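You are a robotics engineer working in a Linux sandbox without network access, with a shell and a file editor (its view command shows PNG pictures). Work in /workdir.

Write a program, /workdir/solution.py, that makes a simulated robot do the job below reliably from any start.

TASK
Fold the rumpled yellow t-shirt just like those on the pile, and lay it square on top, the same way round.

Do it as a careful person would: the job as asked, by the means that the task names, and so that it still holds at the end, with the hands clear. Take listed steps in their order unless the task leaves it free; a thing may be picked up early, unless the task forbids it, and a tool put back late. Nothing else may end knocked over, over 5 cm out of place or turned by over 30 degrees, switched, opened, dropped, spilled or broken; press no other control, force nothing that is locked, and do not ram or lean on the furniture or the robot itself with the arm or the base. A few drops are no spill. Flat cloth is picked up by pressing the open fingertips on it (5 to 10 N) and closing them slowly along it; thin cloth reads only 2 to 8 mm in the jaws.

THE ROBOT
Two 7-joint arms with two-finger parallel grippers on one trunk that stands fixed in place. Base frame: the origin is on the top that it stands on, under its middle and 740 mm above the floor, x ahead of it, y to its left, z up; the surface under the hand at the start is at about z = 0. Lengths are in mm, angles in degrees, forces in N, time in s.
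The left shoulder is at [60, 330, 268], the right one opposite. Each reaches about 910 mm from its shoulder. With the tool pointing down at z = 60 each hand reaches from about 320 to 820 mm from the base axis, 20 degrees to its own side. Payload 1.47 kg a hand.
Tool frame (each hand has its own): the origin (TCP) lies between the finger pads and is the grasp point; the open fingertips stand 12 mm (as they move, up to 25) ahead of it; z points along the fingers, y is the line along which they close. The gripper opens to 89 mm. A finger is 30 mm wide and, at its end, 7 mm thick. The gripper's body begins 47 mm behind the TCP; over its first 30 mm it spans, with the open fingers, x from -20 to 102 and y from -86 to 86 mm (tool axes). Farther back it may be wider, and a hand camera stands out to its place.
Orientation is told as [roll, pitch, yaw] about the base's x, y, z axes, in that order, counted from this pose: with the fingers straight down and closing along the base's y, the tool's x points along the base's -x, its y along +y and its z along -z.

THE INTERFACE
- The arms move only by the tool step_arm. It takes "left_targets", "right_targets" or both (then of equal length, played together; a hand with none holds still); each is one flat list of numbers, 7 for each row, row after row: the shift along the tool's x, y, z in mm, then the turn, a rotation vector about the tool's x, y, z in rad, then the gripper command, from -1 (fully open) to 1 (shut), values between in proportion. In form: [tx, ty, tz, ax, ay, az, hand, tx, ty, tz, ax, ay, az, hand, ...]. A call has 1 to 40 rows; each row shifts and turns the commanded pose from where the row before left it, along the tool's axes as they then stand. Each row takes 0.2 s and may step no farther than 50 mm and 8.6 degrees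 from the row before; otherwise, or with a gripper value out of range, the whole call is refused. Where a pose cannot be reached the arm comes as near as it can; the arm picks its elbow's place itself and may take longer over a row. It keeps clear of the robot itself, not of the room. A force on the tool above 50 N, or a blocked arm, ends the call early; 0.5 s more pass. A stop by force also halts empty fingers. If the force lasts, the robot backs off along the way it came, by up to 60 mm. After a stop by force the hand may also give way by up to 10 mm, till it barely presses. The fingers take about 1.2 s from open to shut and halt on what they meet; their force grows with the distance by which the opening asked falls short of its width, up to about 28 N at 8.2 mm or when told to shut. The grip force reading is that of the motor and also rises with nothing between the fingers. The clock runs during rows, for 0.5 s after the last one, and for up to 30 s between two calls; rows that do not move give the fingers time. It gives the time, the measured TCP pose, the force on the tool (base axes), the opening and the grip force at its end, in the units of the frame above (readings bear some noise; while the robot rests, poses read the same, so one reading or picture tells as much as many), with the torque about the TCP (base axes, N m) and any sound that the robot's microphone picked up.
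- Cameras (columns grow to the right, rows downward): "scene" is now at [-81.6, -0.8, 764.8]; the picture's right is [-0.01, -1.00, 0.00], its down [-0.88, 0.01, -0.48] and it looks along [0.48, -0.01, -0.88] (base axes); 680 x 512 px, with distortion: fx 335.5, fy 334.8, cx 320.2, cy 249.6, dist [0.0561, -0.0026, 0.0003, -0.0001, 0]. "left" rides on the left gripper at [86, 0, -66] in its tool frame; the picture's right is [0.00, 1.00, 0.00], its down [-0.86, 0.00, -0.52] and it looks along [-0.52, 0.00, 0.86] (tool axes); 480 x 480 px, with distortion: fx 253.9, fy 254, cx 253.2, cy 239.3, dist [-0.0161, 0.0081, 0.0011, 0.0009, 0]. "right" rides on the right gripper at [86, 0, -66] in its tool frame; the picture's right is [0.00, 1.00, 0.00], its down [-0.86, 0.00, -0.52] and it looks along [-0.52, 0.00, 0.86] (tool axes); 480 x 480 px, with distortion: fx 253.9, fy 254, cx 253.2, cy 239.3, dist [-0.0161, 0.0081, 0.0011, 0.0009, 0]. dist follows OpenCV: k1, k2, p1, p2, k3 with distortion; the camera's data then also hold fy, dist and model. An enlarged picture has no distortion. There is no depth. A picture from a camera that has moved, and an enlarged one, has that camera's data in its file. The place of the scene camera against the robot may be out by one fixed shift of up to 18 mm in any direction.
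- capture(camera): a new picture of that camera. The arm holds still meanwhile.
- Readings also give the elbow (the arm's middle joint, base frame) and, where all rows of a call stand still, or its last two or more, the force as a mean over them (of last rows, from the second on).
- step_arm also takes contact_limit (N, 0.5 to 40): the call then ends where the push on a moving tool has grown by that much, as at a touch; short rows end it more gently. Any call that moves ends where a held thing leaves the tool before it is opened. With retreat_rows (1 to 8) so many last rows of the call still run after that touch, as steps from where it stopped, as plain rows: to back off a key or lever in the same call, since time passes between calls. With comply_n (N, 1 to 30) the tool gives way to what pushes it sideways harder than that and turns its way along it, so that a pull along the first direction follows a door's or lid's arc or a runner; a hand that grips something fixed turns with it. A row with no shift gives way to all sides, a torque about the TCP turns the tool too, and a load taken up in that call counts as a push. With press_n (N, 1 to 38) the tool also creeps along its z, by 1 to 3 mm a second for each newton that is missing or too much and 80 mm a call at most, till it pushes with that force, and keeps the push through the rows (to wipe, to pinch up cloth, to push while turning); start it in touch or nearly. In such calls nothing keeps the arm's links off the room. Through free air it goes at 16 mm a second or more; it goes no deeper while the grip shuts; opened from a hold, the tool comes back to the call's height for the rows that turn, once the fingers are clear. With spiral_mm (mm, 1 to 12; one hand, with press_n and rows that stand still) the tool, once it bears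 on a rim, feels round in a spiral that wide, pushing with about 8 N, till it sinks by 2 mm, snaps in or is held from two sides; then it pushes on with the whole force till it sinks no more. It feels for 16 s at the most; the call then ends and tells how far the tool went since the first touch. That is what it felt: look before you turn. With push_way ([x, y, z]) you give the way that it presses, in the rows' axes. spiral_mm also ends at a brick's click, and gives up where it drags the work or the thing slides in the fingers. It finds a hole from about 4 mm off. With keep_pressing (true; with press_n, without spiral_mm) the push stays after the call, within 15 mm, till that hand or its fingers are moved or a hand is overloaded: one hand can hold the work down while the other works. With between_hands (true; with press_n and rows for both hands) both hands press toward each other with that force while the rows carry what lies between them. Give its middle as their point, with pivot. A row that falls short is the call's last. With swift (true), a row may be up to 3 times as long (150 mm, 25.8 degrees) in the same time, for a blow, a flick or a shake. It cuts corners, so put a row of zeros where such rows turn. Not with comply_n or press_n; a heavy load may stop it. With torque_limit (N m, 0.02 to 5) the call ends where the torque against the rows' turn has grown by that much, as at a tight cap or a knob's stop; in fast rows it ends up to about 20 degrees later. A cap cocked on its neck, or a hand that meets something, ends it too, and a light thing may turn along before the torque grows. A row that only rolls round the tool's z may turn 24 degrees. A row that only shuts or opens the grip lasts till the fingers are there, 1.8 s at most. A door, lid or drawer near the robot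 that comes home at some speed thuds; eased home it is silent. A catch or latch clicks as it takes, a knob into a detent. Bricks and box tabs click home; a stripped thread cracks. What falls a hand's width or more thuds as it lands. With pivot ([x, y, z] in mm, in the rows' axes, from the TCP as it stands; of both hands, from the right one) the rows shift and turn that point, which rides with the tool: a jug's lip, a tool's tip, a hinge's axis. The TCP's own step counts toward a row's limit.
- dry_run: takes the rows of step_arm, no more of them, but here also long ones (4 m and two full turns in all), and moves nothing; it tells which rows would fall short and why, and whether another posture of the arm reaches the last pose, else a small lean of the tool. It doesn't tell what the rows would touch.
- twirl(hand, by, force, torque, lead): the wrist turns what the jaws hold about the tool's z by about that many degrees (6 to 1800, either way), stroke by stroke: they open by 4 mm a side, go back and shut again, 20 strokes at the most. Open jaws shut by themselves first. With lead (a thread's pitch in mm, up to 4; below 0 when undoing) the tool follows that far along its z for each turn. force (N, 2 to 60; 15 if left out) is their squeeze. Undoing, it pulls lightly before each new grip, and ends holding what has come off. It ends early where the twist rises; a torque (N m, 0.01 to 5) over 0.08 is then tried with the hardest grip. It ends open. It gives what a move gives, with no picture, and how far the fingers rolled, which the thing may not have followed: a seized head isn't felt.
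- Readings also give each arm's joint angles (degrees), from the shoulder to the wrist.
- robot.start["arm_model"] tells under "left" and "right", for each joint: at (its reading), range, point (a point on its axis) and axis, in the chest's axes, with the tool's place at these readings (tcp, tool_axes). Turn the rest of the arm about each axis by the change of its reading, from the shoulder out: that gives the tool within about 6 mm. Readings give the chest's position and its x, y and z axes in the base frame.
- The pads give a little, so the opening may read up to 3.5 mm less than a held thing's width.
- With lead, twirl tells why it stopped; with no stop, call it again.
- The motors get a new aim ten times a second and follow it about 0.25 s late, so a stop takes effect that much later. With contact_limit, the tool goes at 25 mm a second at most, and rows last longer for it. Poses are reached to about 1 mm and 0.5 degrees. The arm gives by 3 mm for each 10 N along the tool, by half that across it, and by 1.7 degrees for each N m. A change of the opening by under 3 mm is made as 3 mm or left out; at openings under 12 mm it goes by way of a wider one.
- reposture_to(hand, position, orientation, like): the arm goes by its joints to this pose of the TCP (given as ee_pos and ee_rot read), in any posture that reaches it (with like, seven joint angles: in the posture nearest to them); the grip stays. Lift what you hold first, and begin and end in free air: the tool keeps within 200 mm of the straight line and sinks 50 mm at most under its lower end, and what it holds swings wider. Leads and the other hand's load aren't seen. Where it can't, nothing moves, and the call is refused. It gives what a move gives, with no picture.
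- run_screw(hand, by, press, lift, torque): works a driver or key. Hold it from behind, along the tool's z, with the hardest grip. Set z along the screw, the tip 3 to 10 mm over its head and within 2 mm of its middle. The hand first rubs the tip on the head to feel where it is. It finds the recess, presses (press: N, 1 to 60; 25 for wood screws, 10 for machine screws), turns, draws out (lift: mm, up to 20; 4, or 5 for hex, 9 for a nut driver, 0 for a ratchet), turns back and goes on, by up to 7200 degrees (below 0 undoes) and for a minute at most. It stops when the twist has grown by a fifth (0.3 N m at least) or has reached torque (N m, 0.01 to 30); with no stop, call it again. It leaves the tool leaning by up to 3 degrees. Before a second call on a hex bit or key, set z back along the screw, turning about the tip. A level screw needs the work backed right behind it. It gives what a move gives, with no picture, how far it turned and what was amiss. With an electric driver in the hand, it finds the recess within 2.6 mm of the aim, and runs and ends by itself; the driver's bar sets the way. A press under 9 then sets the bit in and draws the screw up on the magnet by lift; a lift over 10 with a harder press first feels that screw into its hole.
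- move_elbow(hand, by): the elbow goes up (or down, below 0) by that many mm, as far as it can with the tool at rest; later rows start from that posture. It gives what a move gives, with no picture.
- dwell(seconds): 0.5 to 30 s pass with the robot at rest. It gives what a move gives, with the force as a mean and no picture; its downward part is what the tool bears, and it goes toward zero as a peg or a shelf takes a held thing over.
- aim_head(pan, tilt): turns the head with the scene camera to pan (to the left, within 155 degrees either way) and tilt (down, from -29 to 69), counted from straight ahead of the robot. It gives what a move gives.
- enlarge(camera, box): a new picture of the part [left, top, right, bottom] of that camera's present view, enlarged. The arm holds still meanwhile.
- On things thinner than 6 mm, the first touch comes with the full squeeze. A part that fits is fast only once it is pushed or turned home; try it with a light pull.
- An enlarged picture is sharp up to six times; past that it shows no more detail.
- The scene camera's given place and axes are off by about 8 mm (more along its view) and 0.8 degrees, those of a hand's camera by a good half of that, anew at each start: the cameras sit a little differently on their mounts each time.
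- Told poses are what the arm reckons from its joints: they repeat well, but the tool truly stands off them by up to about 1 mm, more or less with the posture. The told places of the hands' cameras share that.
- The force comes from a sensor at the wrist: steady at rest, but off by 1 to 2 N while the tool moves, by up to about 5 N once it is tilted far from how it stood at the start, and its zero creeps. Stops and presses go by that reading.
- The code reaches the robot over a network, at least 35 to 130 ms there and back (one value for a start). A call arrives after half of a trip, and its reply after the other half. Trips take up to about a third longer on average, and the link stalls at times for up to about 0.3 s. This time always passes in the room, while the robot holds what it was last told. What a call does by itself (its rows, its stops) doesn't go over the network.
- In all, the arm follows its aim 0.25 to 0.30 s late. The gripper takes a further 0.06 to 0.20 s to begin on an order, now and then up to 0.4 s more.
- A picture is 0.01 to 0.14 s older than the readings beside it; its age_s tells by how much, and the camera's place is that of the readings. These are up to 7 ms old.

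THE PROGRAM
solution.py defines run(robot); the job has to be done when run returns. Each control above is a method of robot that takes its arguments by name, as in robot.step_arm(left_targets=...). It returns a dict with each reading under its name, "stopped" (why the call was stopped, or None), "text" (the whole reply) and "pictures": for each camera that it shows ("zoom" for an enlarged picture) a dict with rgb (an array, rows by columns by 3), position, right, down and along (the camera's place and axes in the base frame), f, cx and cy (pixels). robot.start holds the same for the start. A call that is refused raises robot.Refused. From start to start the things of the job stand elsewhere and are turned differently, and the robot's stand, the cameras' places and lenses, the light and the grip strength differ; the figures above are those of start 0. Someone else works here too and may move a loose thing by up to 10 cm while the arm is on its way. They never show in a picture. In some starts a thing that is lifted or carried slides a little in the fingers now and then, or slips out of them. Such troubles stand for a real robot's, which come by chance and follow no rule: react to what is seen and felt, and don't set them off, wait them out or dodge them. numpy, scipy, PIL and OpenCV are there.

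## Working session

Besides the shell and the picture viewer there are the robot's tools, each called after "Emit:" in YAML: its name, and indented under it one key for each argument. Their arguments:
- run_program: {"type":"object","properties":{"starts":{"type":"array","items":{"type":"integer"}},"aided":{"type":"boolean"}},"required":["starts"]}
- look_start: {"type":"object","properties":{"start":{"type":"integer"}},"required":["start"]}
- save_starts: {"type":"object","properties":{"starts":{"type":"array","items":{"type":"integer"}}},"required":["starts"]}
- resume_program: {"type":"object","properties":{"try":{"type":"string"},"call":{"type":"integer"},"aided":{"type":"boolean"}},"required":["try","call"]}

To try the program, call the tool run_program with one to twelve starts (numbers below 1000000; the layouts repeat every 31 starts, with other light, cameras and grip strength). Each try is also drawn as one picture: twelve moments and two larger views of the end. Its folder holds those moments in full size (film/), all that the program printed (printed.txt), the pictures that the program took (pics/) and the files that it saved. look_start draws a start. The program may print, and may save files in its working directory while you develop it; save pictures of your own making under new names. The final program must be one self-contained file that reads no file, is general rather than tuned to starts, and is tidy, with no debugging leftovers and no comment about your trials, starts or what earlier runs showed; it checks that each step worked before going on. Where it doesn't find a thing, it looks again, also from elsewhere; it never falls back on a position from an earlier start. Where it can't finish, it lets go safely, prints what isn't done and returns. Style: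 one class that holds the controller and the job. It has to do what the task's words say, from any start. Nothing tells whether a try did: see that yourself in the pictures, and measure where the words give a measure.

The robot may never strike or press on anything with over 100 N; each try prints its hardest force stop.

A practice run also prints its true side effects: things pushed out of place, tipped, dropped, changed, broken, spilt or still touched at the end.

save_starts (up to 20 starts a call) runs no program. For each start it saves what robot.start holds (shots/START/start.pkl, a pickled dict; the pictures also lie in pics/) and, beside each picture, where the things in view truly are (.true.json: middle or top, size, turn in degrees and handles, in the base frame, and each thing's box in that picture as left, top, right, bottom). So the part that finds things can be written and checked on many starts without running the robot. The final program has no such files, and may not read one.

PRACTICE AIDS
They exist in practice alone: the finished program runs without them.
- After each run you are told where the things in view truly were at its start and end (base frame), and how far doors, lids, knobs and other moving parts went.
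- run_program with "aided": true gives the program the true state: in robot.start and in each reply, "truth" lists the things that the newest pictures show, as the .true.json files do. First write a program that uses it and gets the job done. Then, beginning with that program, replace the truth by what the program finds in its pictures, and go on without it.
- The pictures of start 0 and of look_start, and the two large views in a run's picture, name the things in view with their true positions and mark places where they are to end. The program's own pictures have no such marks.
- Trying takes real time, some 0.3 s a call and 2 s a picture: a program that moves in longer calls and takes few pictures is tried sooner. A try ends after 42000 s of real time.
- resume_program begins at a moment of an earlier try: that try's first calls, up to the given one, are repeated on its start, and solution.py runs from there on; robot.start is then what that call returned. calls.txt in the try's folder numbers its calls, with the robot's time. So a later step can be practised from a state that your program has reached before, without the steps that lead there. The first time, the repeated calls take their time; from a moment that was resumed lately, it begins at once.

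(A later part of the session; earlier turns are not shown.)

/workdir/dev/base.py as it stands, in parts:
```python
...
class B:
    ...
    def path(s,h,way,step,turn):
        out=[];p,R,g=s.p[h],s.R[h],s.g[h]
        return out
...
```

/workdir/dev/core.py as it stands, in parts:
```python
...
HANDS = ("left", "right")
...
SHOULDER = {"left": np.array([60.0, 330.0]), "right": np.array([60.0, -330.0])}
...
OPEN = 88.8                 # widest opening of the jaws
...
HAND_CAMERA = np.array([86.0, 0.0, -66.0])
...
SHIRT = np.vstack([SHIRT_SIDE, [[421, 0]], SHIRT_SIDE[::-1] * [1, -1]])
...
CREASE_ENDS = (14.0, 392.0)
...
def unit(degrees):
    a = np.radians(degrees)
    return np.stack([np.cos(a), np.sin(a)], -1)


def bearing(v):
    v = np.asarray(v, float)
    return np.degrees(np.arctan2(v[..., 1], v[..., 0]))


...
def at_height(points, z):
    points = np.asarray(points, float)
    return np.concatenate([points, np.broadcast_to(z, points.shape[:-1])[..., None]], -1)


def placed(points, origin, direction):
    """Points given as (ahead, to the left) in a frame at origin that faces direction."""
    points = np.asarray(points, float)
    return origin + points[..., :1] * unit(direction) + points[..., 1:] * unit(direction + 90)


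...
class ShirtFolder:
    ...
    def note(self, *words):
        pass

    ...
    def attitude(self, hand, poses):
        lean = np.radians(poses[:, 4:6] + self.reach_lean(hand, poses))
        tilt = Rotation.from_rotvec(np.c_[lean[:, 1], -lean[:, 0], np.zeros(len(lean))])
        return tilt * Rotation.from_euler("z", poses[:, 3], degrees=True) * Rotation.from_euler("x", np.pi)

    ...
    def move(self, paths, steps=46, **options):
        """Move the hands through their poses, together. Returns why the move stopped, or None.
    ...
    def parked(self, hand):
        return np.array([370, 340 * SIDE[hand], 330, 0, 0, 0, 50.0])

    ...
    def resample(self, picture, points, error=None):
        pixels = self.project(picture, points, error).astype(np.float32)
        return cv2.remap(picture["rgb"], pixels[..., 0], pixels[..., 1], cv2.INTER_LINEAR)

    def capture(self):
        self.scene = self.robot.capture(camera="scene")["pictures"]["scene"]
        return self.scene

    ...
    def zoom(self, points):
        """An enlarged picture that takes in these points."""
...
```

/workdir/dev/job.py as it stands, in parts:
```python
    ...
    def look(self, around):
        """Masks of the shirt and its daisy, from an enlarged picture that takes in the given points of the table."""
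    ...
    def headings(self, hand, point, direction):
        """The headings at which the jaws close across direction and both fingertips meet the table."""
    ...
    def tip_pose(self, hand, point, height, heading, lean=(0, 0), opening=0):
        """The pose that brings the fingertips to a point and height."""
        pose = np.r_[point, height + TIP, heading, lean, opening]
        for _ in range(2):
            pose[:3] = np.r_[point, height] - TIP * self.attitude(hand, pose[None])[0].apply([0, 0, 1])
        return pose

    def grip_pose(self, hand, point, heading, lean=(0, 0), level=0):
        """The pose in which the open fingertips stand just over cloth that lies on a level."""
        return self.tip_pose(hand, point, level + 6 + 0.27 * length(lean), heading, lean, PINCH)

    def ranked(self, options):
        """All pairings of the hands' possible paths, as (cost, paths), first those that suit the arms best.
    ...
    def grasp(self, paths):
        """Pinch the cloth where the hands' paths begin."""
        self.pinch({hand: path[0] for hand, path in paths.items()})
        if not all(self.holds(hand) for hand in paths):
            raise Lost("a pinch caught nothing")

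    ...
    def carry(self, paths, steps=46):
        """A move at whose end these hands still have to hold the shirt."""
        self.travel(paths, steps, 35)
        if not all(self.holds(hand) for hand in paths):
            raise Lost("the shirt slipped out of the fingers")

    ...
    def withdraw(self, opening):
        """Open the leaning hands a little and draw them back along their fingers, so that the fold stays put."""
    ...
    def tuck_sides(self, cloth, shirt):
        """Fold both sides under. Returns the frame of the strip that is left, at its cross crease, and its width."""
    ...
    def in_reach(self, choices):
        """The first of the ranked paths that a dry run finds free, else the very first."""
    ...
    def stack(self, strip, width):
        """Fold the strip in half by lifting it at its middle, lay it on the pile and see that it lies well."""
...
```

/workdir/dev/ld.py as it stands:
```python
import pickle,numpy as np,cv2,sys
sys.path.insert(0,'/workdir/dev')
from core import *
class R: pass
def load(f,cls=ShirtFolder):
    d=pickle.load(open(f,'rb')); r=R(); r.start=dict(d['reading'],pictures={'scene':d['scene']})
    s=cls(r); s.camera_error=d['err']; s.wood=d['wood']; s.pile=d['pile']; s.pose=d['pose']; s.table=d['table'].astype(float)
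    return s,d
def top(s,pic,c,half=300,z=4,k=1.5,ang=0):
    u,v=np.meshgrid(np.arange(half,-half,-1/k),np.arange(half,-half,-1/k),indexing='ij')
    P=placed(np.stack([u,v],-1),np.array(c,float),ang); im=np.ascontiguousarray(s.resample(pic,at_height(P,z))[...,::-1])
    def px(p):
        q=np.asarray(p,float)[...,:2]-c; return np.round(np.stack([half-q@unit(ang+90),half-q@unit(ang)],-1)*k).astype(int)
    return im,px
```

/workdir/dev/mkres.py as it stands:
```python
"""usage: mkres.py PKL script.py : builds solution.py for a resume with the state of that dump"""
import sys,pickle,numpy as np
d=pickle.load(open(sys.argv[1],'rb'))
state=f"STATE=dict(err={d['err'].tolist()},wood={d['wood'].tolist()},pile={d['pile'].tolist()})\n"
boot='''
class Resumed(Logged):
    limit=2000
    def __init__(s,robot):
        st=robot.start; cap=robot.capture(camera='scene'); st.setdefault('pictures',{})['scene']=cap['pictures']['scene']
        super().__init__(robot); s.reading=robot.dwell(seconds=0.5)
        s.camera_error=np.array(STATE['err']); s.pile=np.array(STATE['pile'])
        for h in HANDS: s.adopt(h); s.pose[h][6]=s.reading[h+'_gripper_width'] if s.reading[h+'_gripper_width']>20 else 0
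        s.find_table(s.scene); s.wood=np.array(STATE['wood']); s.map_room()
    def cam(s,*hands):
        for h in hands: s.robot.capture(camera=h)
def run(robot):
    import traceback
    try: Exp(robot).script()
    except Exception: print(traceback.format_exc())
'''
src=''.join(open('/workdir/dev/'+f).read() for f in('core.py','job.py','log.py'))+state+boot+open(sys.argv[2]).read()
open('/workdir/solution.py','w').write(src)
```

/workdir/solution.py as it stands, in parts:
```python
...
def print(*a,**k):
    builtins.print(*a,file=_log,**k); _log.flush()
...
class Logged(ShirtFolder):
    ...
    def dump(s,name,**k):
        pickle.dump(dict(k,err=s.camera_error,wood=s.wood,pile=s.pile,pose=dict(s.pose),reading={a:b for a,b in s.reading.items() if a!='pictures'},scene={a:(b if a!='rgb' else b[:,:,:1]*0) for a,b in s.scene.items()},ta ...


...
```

View /tmp/a.png

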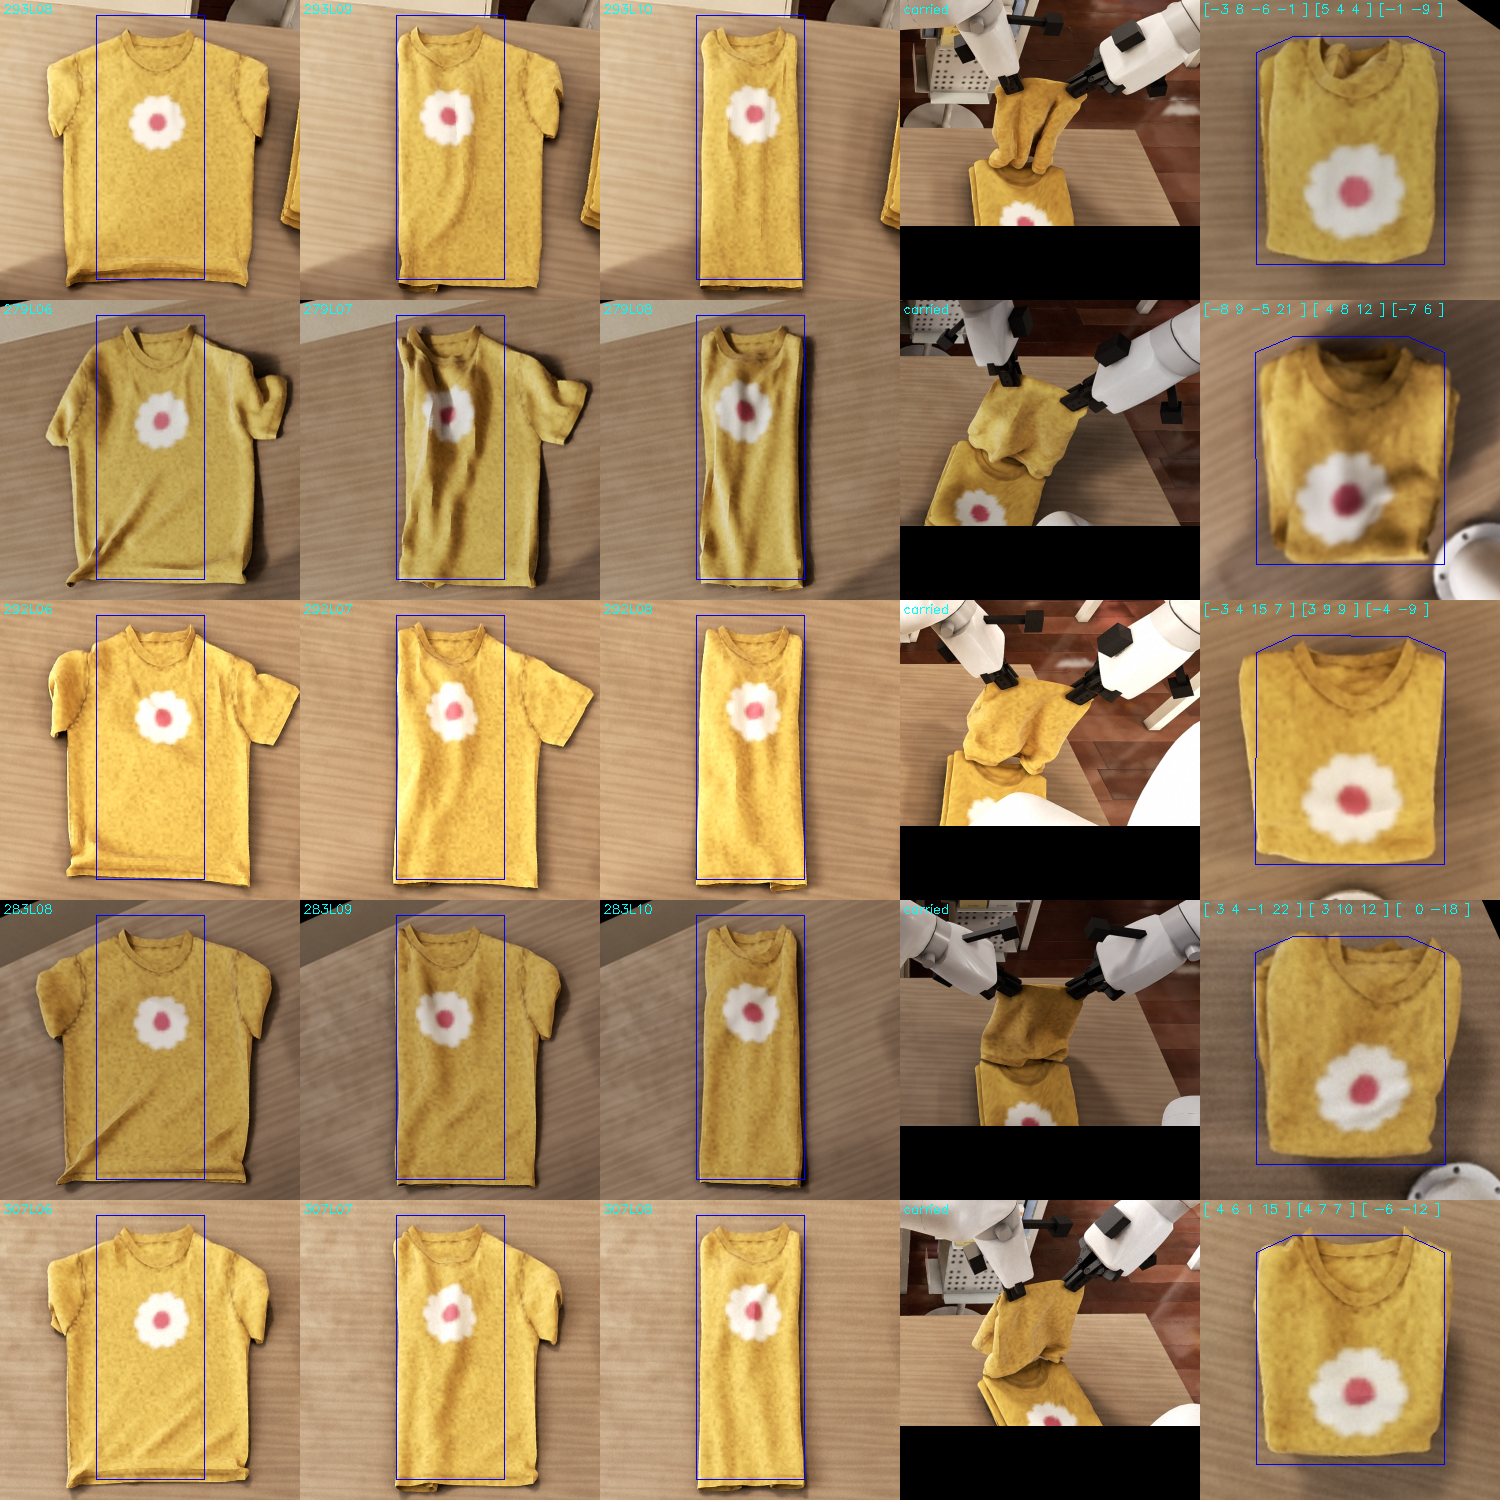

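```bash
cd /workdir/runs; for s in 279 283 287 288 292 293 295 296 307; do echo == $s; awk '/^t=/{t=$1} /^(variant|flat|strip|laid)/{print t,$0}' 020_start$s/log.txt | cut -c1-150; done; cat ../dev/x3.py | head -60
```

```text
== 279
 variant 0 12
t=102.8 flat [239. 130. -12.] 0.81 299.0 14.0 6352.0 [280.6512931   -1.93815875] True
t=141.6 strip [256.3 145.1 -13.1] [160. 161.] 79 [273.55638389  12.49168041] 7252.0 [-15. 423.]
t=185.7 laid [-8.  9. -5. 21.] [ 4.  8. 12.] [-7.  6.]
== 283
 variant 1 12
t=98.6 flat [193. 242. -20.] 0.87 305.0 24.0 6104.0 [282.42464283  -8.72133766] True
t=121.7 flat [189. 226. -22.] 0.87 305.0 32.0 5396.0 [301.19725741  -3.39407572] False
t=145.6 flat [197. 242. -23.] 0.9 309.0 14.0 6016.0 [276.88398762  -9.60589145] True
t=185.3 strip [214.7 248.3 -24.3] [173. 150.] 85 [275.63348708  -1.62771056] 6436.0 [-11. 425.]
t=233.8 laid [ 3.  4. -1. 22.] [ 3. 10. 12.] [  0. -18.]
== 287
 variant 0 12
t=99.7 flat [665.  17. 192.] 0.78 291.0 63.0 5484.0 [293.71968969   5.06008421] True
t=121.5 flat [604.   0. 180.] 0.97 317.0 26.0 4972.0 [282.46931786  -7.45455263] False
t=159.6 strip [590.    1.5 182.1] [158. 156.] 77 [272.11443783   1.89506758] 5652.0 [-11. 430.]
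t=198.8 laid [ 4.  6.  7. -6.] [ 5. 10.  3.] [8. 2.]
== 288
 variant 1 5
t=104.7 flat [189.  11.   0.] 0.88 303.0 18.0 5748.0 [285.72605663  -8.82638691] True
t=132.6 flat [190. -15.   4.] 0.88 318.0 29.0 6200.0 [302.28829883  -5.22809414] False
t=161.0 flat [189.  -3.  -0.] 0.94 317.0 21.0 6052.0 [280.55723184  -2.77468902] True
t=206.8 strip [202.6   4.4   0.6] [175. 160.] 86 [278.77361361   0.65876596] 6096.0 [ -7. 422.]
t=244.0 laid [-9. 12. 12. 12.] [ 3. 15.  7.] [-4. -5.]
== 292
 variant 0 5
t=101.2 flat [181.  -2.   5.] 0.84 302.0 18.0 6260.0 [286.52897621 -10.72855755] True
t=141.8 strip [194.1   5.7   5.9] [179. 162.] 90 [278.39916994  -5.81063393] 6352.0 [-16. 422.]
t=178.0 laid [-3.  4. 15.  7.] [3. 9. 9.] [-4. -9.]
== 293
 variant 1 12
t=108.3 flat [124.  11.  12.] 0.7 284.0 31.0 6080.0 [288.6119085   -8.59160562] True
t=140.6 flat [152.  21.   8.] 0.93 313.0 31.0 6376.0 [300.93592792   0.43999305] False
t=165.4 flat [137.   6.   7.] 0.96 316.0 13.0 6220.0 [277.57775024   1.16181064] True
t=213.1 strip [149.6  21.7   6.3] [171. 155.] 81 [272.05302116  -4.03887558] 6272.0 [-16. 421.]
t=259.7 laid [-3.  8. -6. -1.] [5. 4. 4.] [-1. -9.]
== 295
 variant 0 12
t=108.2 flat [163.   2.   4.] 0.87 304.0 22.0 6324.0 [283.96054254  -9.6010873 ] True
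t=157.5 strip [176.4  13.2   4. ] [173. 166.] 91 [276.05962212  -4.62818206] 6636.0 [-12. 426.]
t=194.4 laid [-3.  6.  2.  4.] [4. 7. 6.] [  1. -13.]
== 296
 variant 1 12
t=124.7 flat [632.  10. 180.] 0.91 305.0 20.0 6368.0 [280.77546118   1.94368549] True
t=146.5 flat [612.   7. 182.] 0.94 313.0 16.0 5292.0 [283.76547219   2.71764978] False
t=186.6 strip [598.9 -13.6 180.6] [166. 149.] 84 [271.65913507  -2.6328004 ] 5696.0 [-11. 430.]
t=226.9 laid [13.  3. 10. -6.] [ 7. 17.  2.] [16. -5.]
== 307
 variant 0 5
t=100.2 flat [200.  53.   0.] 0.86 303.0 10.0 6244.0 [281.62702683 -10.02823299] True
t=138.3 strip [213.6  65.3  -0.7] [172. 163.] 88 [275.9313209  -5.0835121] 6332.0 [-16. 427.]
t=178.2 laid [ 4.  6.  1. 15.] [4. 7. 7.] [ -6. -12.]
class Exp(Resumed):
    def pinch(s,poses,hover=90):
        paths={}
        for hand,pose in poses.items():
            back=-s.attitude(hand,pose[None])[0].apply([0,0,1])
            up=lambda d:np.r_[pose[:3]+[0,0,d],pose[3:]]
            paths[hand]=[s.clear_of_cloth(hand,hover),s.goal(hand,z=hover,start=pose),up(14),pose]
        s.travel(paths,[60,100,36,14])
        rows={h:[s.goal(h,z=s.pose[h][2]-0.2*(i%2==0),opening=f*p[6]) for i,f in enumerate((1,1,.8,.6,.4,.2,0,0,0))] for h,p in poses.items()}
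        s.move(rows,press_n=7)
    def withdraw(s,hands,opening,d=45):
        s.move({h:[s.goal(h,z=s.pose[h][2]+k*0.5*opening/2*np.sin(np.radians(length(s.pose[h][4:6]))),opening=opening) for k in (1,2,2.02)] for h in hands})
        P={}
        for h in hands:
            p=s.pose[h].copy(); p[:3]-=d*s.attitude(h,p[None])[0].apply([0,0,1]); P[h]=p
        s.move(P,20); s.park(hands)
    def under(s,F,side,stations,c=92,W=50,H=170,lean=45,over=0):
        out=unit(F[2]+90*side); pts=placed([[x,c*side] for x in stations],F[:2],F[2]); al=unit(bearing(pts[1]-pts[0]))
        plans=[]
        for order in(HANDS,HANDS[::-1]):
            opt={}
            for h,p,k in zip(order,pts,(-1,1)):
                q=p+4*k*al
                opt[h]=[[s.tip_pose(h,p,6,hd,(0,0),W),s.tip_pose(h,q-30*out,30,hd),s.tip_pose(h,q-(H-20)*out,H-20,hd),
                         s.tip_pose(h,q-(70-over)*out,58,hd,-lean/2*out),s.tip_pose(h,q-(14-over)*out,14,hd,-lean*out)] for hd in s.headings(h,p,F[2])]
            plans.append(s.choose(opt))
        cost,P=min(plans,key=lambda p:p[0]); print('under',side,cost)
        s.pinch({h:p[0] for h,p in P.items()})
        s.travel({h:p[1:] for h,p in P.items()},[30,30,22,22])
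        s.withdraw(HANDS,24)
        cloth,_=s.look(placed(SHIRT,F[:2],F[2])); print('edges',*s.edges(cloth,F,np.arange(30.,391,30)),sep='\n')
        return cloth
    def cross(s,F,cloth,c=212,W=50,inset=38):
        r,l=s.edges(cloth,F,np.array([c*1.]));pts=placed([[c,l[0]-inset],[c,r[0]+inset]],F[:2],F[2]); out=-unit(F[2]); al=unit(bearing(pts[1]-pts[0]))
        opt={}
        for h,p,k,lean in zip(HANDS[::-1],pts,(-1,1),(-10,40)):
            q=p+2*k*al; a=-18*k*al; hd=bearing(k*al); hd=bearing(p-SHOULDER[h])+wrap(hd-bearing(p-SHOULDER[h]))
            opt[h]=[[s.tip_pose(h,p,11,hd,a,W),s.tip_pose(h,q-10*out,50,hd,a),s.tip_pose(h,q-70*out,225,hd,a),s.tip_pose(h,q-205*out,225,hd,a),
                     s.tip_pose(h,q-190*out,190,hd,a),s.tip_pose(h,q-70*out,66,hd,a-lean/2*out),s.tip_pose(h,q-14*out,20,hd,a-lean*out)]]
        cost,P=s.choose(opt); print('cross',cost,s.clearance({h:p[0] for h,p in P.items()}))
        s.pinch({h:p[0] for h,p in P.items()})
        s.travel({h:p[1:3] for h,p in P.items()},40)
        s.zoom(at_height(P['left'][2][:2]+[0,-50]+150*unit(np.arange(0,360,45)),np.array([0,250]*4))); s.cam(*HANDS)
        s.travel({h:p[3:] for h,p in P.items()},[40,30,30,24])
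        s.withdraw(HANDS,30)
    def script(s):
        F=np.array([669,98,175.])
        s.under(F,1,(14,392),80,over=14,H=180)
        cloth=s.under(F,-1,(14,392),76,over=4,H=175)
        s.cross(F,cloth)
        s.measure_bundle(F)
```

```bash
cd /workdir/dev; grep -n "enlarge\|capture" ../runs/020_start307/calls.txt | cut -c1-120 | sed -n 14,26p; grep -n -A12 "^flat" ../runs/020_start307/log.txt | cut -c1-200 | head -40; grep -n -B3 "dump L06" ../runs/020_start307/log.txt | cut -c1-200
```

```text
35:35 70.0 s enlarge
37:37 75.7 s enlarge
43:43 89.8 s enlarge
47:47 100.3 s capture
48:48 100.6 s enlarge
57:57 119.9 s enlarge
65:65 138.4 s enlarge
66:66 138.7 s capture
67:67 138.9 s enlarge
69:69 140.6 s capture
75:75 161.4 s enlarge
83:83 174.4 s capture
85:85 175.3 s capture
118:flat [200.  53.   0.] 0.86 303.0 10.0 6244.0 [281.62702683 -10.02823299] True
119-dry 22 every row is in reach {'left': [225.0, 148.0, 34.0, -0.0, -0.0, -45.0, 0.0], 'right': [586.0, 145.0, 34.0, -0.0, -0.0, -45.0, 0.0]}
120-tuck 1 [ 24. 392.] [82. 82.]
121-t=103.7 {'swift': True} rows=10 
122-     l [224, 135, 30, 0, 0, 0, 50] at [223.9, 135.8, 30.1] miss 0.7 F [-0.5, 0.0, 0.1] w 48.4 0.0 q [55, -15, -6, 172, -4, 22, 53]
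123-     r [591, 135, 30, 0, 0, 0, 50] at [590.4, 137.1, 29.8] miss 2.3 F [-0.4, 0.0, 0.4] w 48.8 0.0 q [35, 64, 13, 52, -13, 64, 46]
124-t=107.5 {'press_n': 7} rows=9 
125-     l [224, 135, 30, 0, 0, 0, 0] at [226.1, 133.9, 27.3] miss 4.2 F [-0.5, 0.4, 6.5] w 4.0 28.5 q [55, -13, -6, 172, -4, 21, 52]
126-     r [590, 137, 30, 0, 0, 0, 0] at [591.7, 137.6, 27.3] miss 2.7 F [-0.1, -0.3, 7.1] w 4.0 27.9 q [35, 64, 13, 52, -13, 64, 46]
127-t=112.8  rows=19 
128-     l [225, 148, 34, 0, 0, -45, 0] at [222.6, 149.2, 31.9] miss 3.7 F [0.4, 0.0, 0.9] w 4.0 28.2 q [87, -44, -95, 176, -42, 22, 39]
129-     r [586, 145, 34, 0, 0, -45, 0] at [584.5, 144.3, 31.5] miss 3.5 F [-0.7, -1.4, 3.0] w 4.0 27.2 q [53, 73, -1, 38, -33, 77, 62]
130-t=114.0  rows=3 
114-     r [370, -340, 330, 0, 0, 0, 50] at [370.5, -338.9, 330.8] miss 1.4 F [-0.4, 0.0, 0.0] w 48.8 0.1 q [3, -33, -3, 130, -2, 83, 0]
115-pile [ 399.3 -312.    11.2] 0.89 daisy [ 357. -318.]
116-zoom
117:dump L06
```

```bash
cd /workdir/dev; cat > xt.py <<'E'
class Exp(Resumed):
    arcs={}
    def tz(s,r): return [(t['top_z'],t['centre']) for t in r.get('truth',[]) if t['name']=='daisy t-shirt']
    def relief(s,name,frame,hand='left',z=300):
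        c=frame[:2]; heading=bearing(c-SHOULDER[hand]); P=[]
        for d in (0,80,-80):
            pose=np.r_[c,z,heading,15*unit(heading),OPEN]
            for _ in range(3): pose[:3]=np.r_[c+d*unit(frame[2]+90),z+60]-s.attitude(hand,pose[None])[0].apply(HAND_CAMERA)
            s.move({hand:pose},110); r=s.robot.capture(camera=hand); P.append(r['pictures'][hand])
        pickle.dump(dict(P=P,frame=frame),open(f'H{name}.pkl','wb')); print('relief',name,s.tz(r))
        s.move({hand:s.parked(hand)},110)
    def tuck_side(self, cloth, shirt, side, crease, overshoot):
        hem = self.ends(cloth, shirt, crease[0] + [-25, 25])[-1].max()
        shoulder = self.ends(cloth, shirt, crease[1] + [-22, 22])[1].min()
        stations = np.clip([hem + 14, shoulder - 8], [10, 360], [80, CREASE_ENDS[1]])
        ends = placed(np.c_[stations, np.interp(stations, CREASE_ENDS, crease)], shirt[:2], shirt[2])
        inward = -unit(shirt[2] + 90 * side)
        up,steps,down=self.arcs[side]
        arc = (*up,*down, (70 - overshoot, 58, 0.5), (14 - overshoot, 14, 1))
        choices = []
        for order in (HANDS, HANDS[::-1]):
            options = {}
            for hand, point, stretch in zip(order, ends, (-4, 4)):
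                taut = point + stretch * unit(shirt[2])
                options[hand] = [(45 - lean, [self.grip_pose(hand, point, heading)] + [
                    self.tip_pose(hand, taut + x * inward, z, heading, share * lean * inward) for x, z, share in arc])
                    for heading in self.headings(hand, point, shirt[2]) for lean in (45, 33, 20)]
            choices += self.ranked(options)[:3]
        paths = self.in_reach(sorted(choices, key=lambda choice: choice[0]))
        self.note("tuck", side, stations, crease.round())
        self.grasp(paths)
        self.carry({hand: path[1:1+len(up)] for hand, path in paths.items()}, steps)
        self.zoom(at_height(placed([[x,y] for x in (150,450) for y in (-170,170)],shirt[:2],shirt[2]),np.array([0,150,150,0]))); self.cam(*HANDS)
        self.carry({hand: path[1+len(up):] for hand, path in paths.items()}, 22)
        self.withdraw(24)
        out=self.look(placed(SHIRT, shirt[:2], shirt[2]))
        self.relief(str(side),np.r_[placed([290,0],shirt[:2],shirt[2]),shirt[2]])
        return out
    def start(s):
        shirt=np.array([200,53,0.]); cloth,_=s.look(placed(SHIRT,shirt[:2],shirt[2])); return cloth,shirt
E
cat xt.py > xe.py; cat >> xe.py <<'E'
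    def script(s):
        s.arcs={1:([(30,30,0),(130,150,0),(185,205,0)],30,[(160,175,0)]),-1:([(30,30,0),(110,130,0),(150,163,0)],30,[])}
        s.tuck_sides(*s.start())
E
cat > hm.py <<'E'
"""hm.py files...: height maps from H*.pkl"""
import sys,pickle,numpy as np,cv2
exec(open('core.py').read()+open('job.py').read())
s=ShirtFolder.__new__(ShirtFolder); ims=[]
for f in sys.argv[1:]:
    d=pickle.load(open(f,'rb')); P,F=d['P'],d['frame']; z0=d.get('z0',0)
    g=np.stack(np.meshgrid(np.arange(170,-190,-1.),np.arange(135,-135,-1.),indexing='ij'),-1); xy=placed(g,F[:2],F[2])
    Z=np.arange(z0-14,z0+66,1.); C=[]; V=[]
    for z in Z:
        I=[s.resample(p,at_height(xy,z),np.zeros(6)) for p in P]; V.append(I[0])
        I=[np.log(i.astype('f4').mean(-1)+5) for i in I]; I=[cv2.GaussianBlur(i,(0,0),1.)-cv2.GaussianBlur(i,(0,0),4) for i in I]
        b=lambda a:cv2.GaussianBlur(a,(0,0),5)
        C.append(sum(b(I[i]*I[j])/np.sqrt(b(I[i]**2)*b(I[j]**2)+1e-9) for i,j in((0,1),(0,2),(1,2))))
    C=np.array(C); k=C.argmax(0); H=ndimage.median_filter(Z[k],7)-z0; q=C.max(0)/3
    c=cv2.applyColorMap((H*255/45).clip(0,255).astype('u1'),cv2.COLORMAP_JET); c[q<.4]=0
    core=(abs(g[...,0])<90)&(abs(g[...,1])<65)&(q>.4); pc=np.percentile(H[core],[5,50,95,99]).round()
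    im=np.hstack([V[28][...,::-1],c]).copy(); cv2.putText(im,f"{f[-26:-4]} {pc}",(3,13),0,.45,(255,255,0),1); ims.append(im); print(f,pc,H[core].std().round(1))
while len(ims)%3: ims.append(ims[0]*0)
cv2.imwrite('/tmp/a.png',np.vstack([np.hstack(ims[i:i+3]) for i in range(0,len(ims),3)]))
E
python3 mkres.py ../runs/020_start307/L06.pkl xe.py; python3 -m py_compile ../solution.py
```

```text
(no output)
```

Emit:
resume_program:
  try: "020_start307"
  call: 48
  aided: true

```text
start 307: the program ran to its end; ended at 157 s after 42 calls; force stops 0; side effects: none; picture: runs/021_start307/film.png
truly, at the start (base frame, mm): daisy t-shirt middle [370.0, -27.0, 26.0], its own corners (two of the hem, then the upper outer ends) [[384.0, -40.0, 1.0], [376.0, 27.0, 1.0], [370.0, 68.0, 5.0], [402.0, -120.0, 1.0]], the middle of its top edge [415.0, 79.0, 1.0], 24% lying open; folded daisy t-shirt middle [403.0, -310.0, 52.0], turned -78.0 degrees; folded daisy t-shirt middle [409.0, -299.0, 31.0], turned -77.0 degrees; folded daisy t-shirt middle [405.0, -306.0, 10.0], turned -80.0 degrees
truly, at the end (base frame, mm): daisy t-shirt middle [429.0, 65.0, 8.0], its own corners (two of the hem, then the upper outer ends) [[201.0, 97.0, 2.0], [207.0, 14.0, 11.0], [532.0, 109.0, 5.0], [524.0, 30.0, 1.0]], the middle of its top edge [629.0, 63.0, 2.0], 49% lying open; folded daisy t-shirt middle [403.0, -310.0, 52.0], turned -78.0 degrees; folded daisy t-shirt middle [409.0, -299.0, 31.0], turned -77.0 degrees; folded daisy t-shirt middle [405.0, -306.0, 10.0], turned -80.0 degrees
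```

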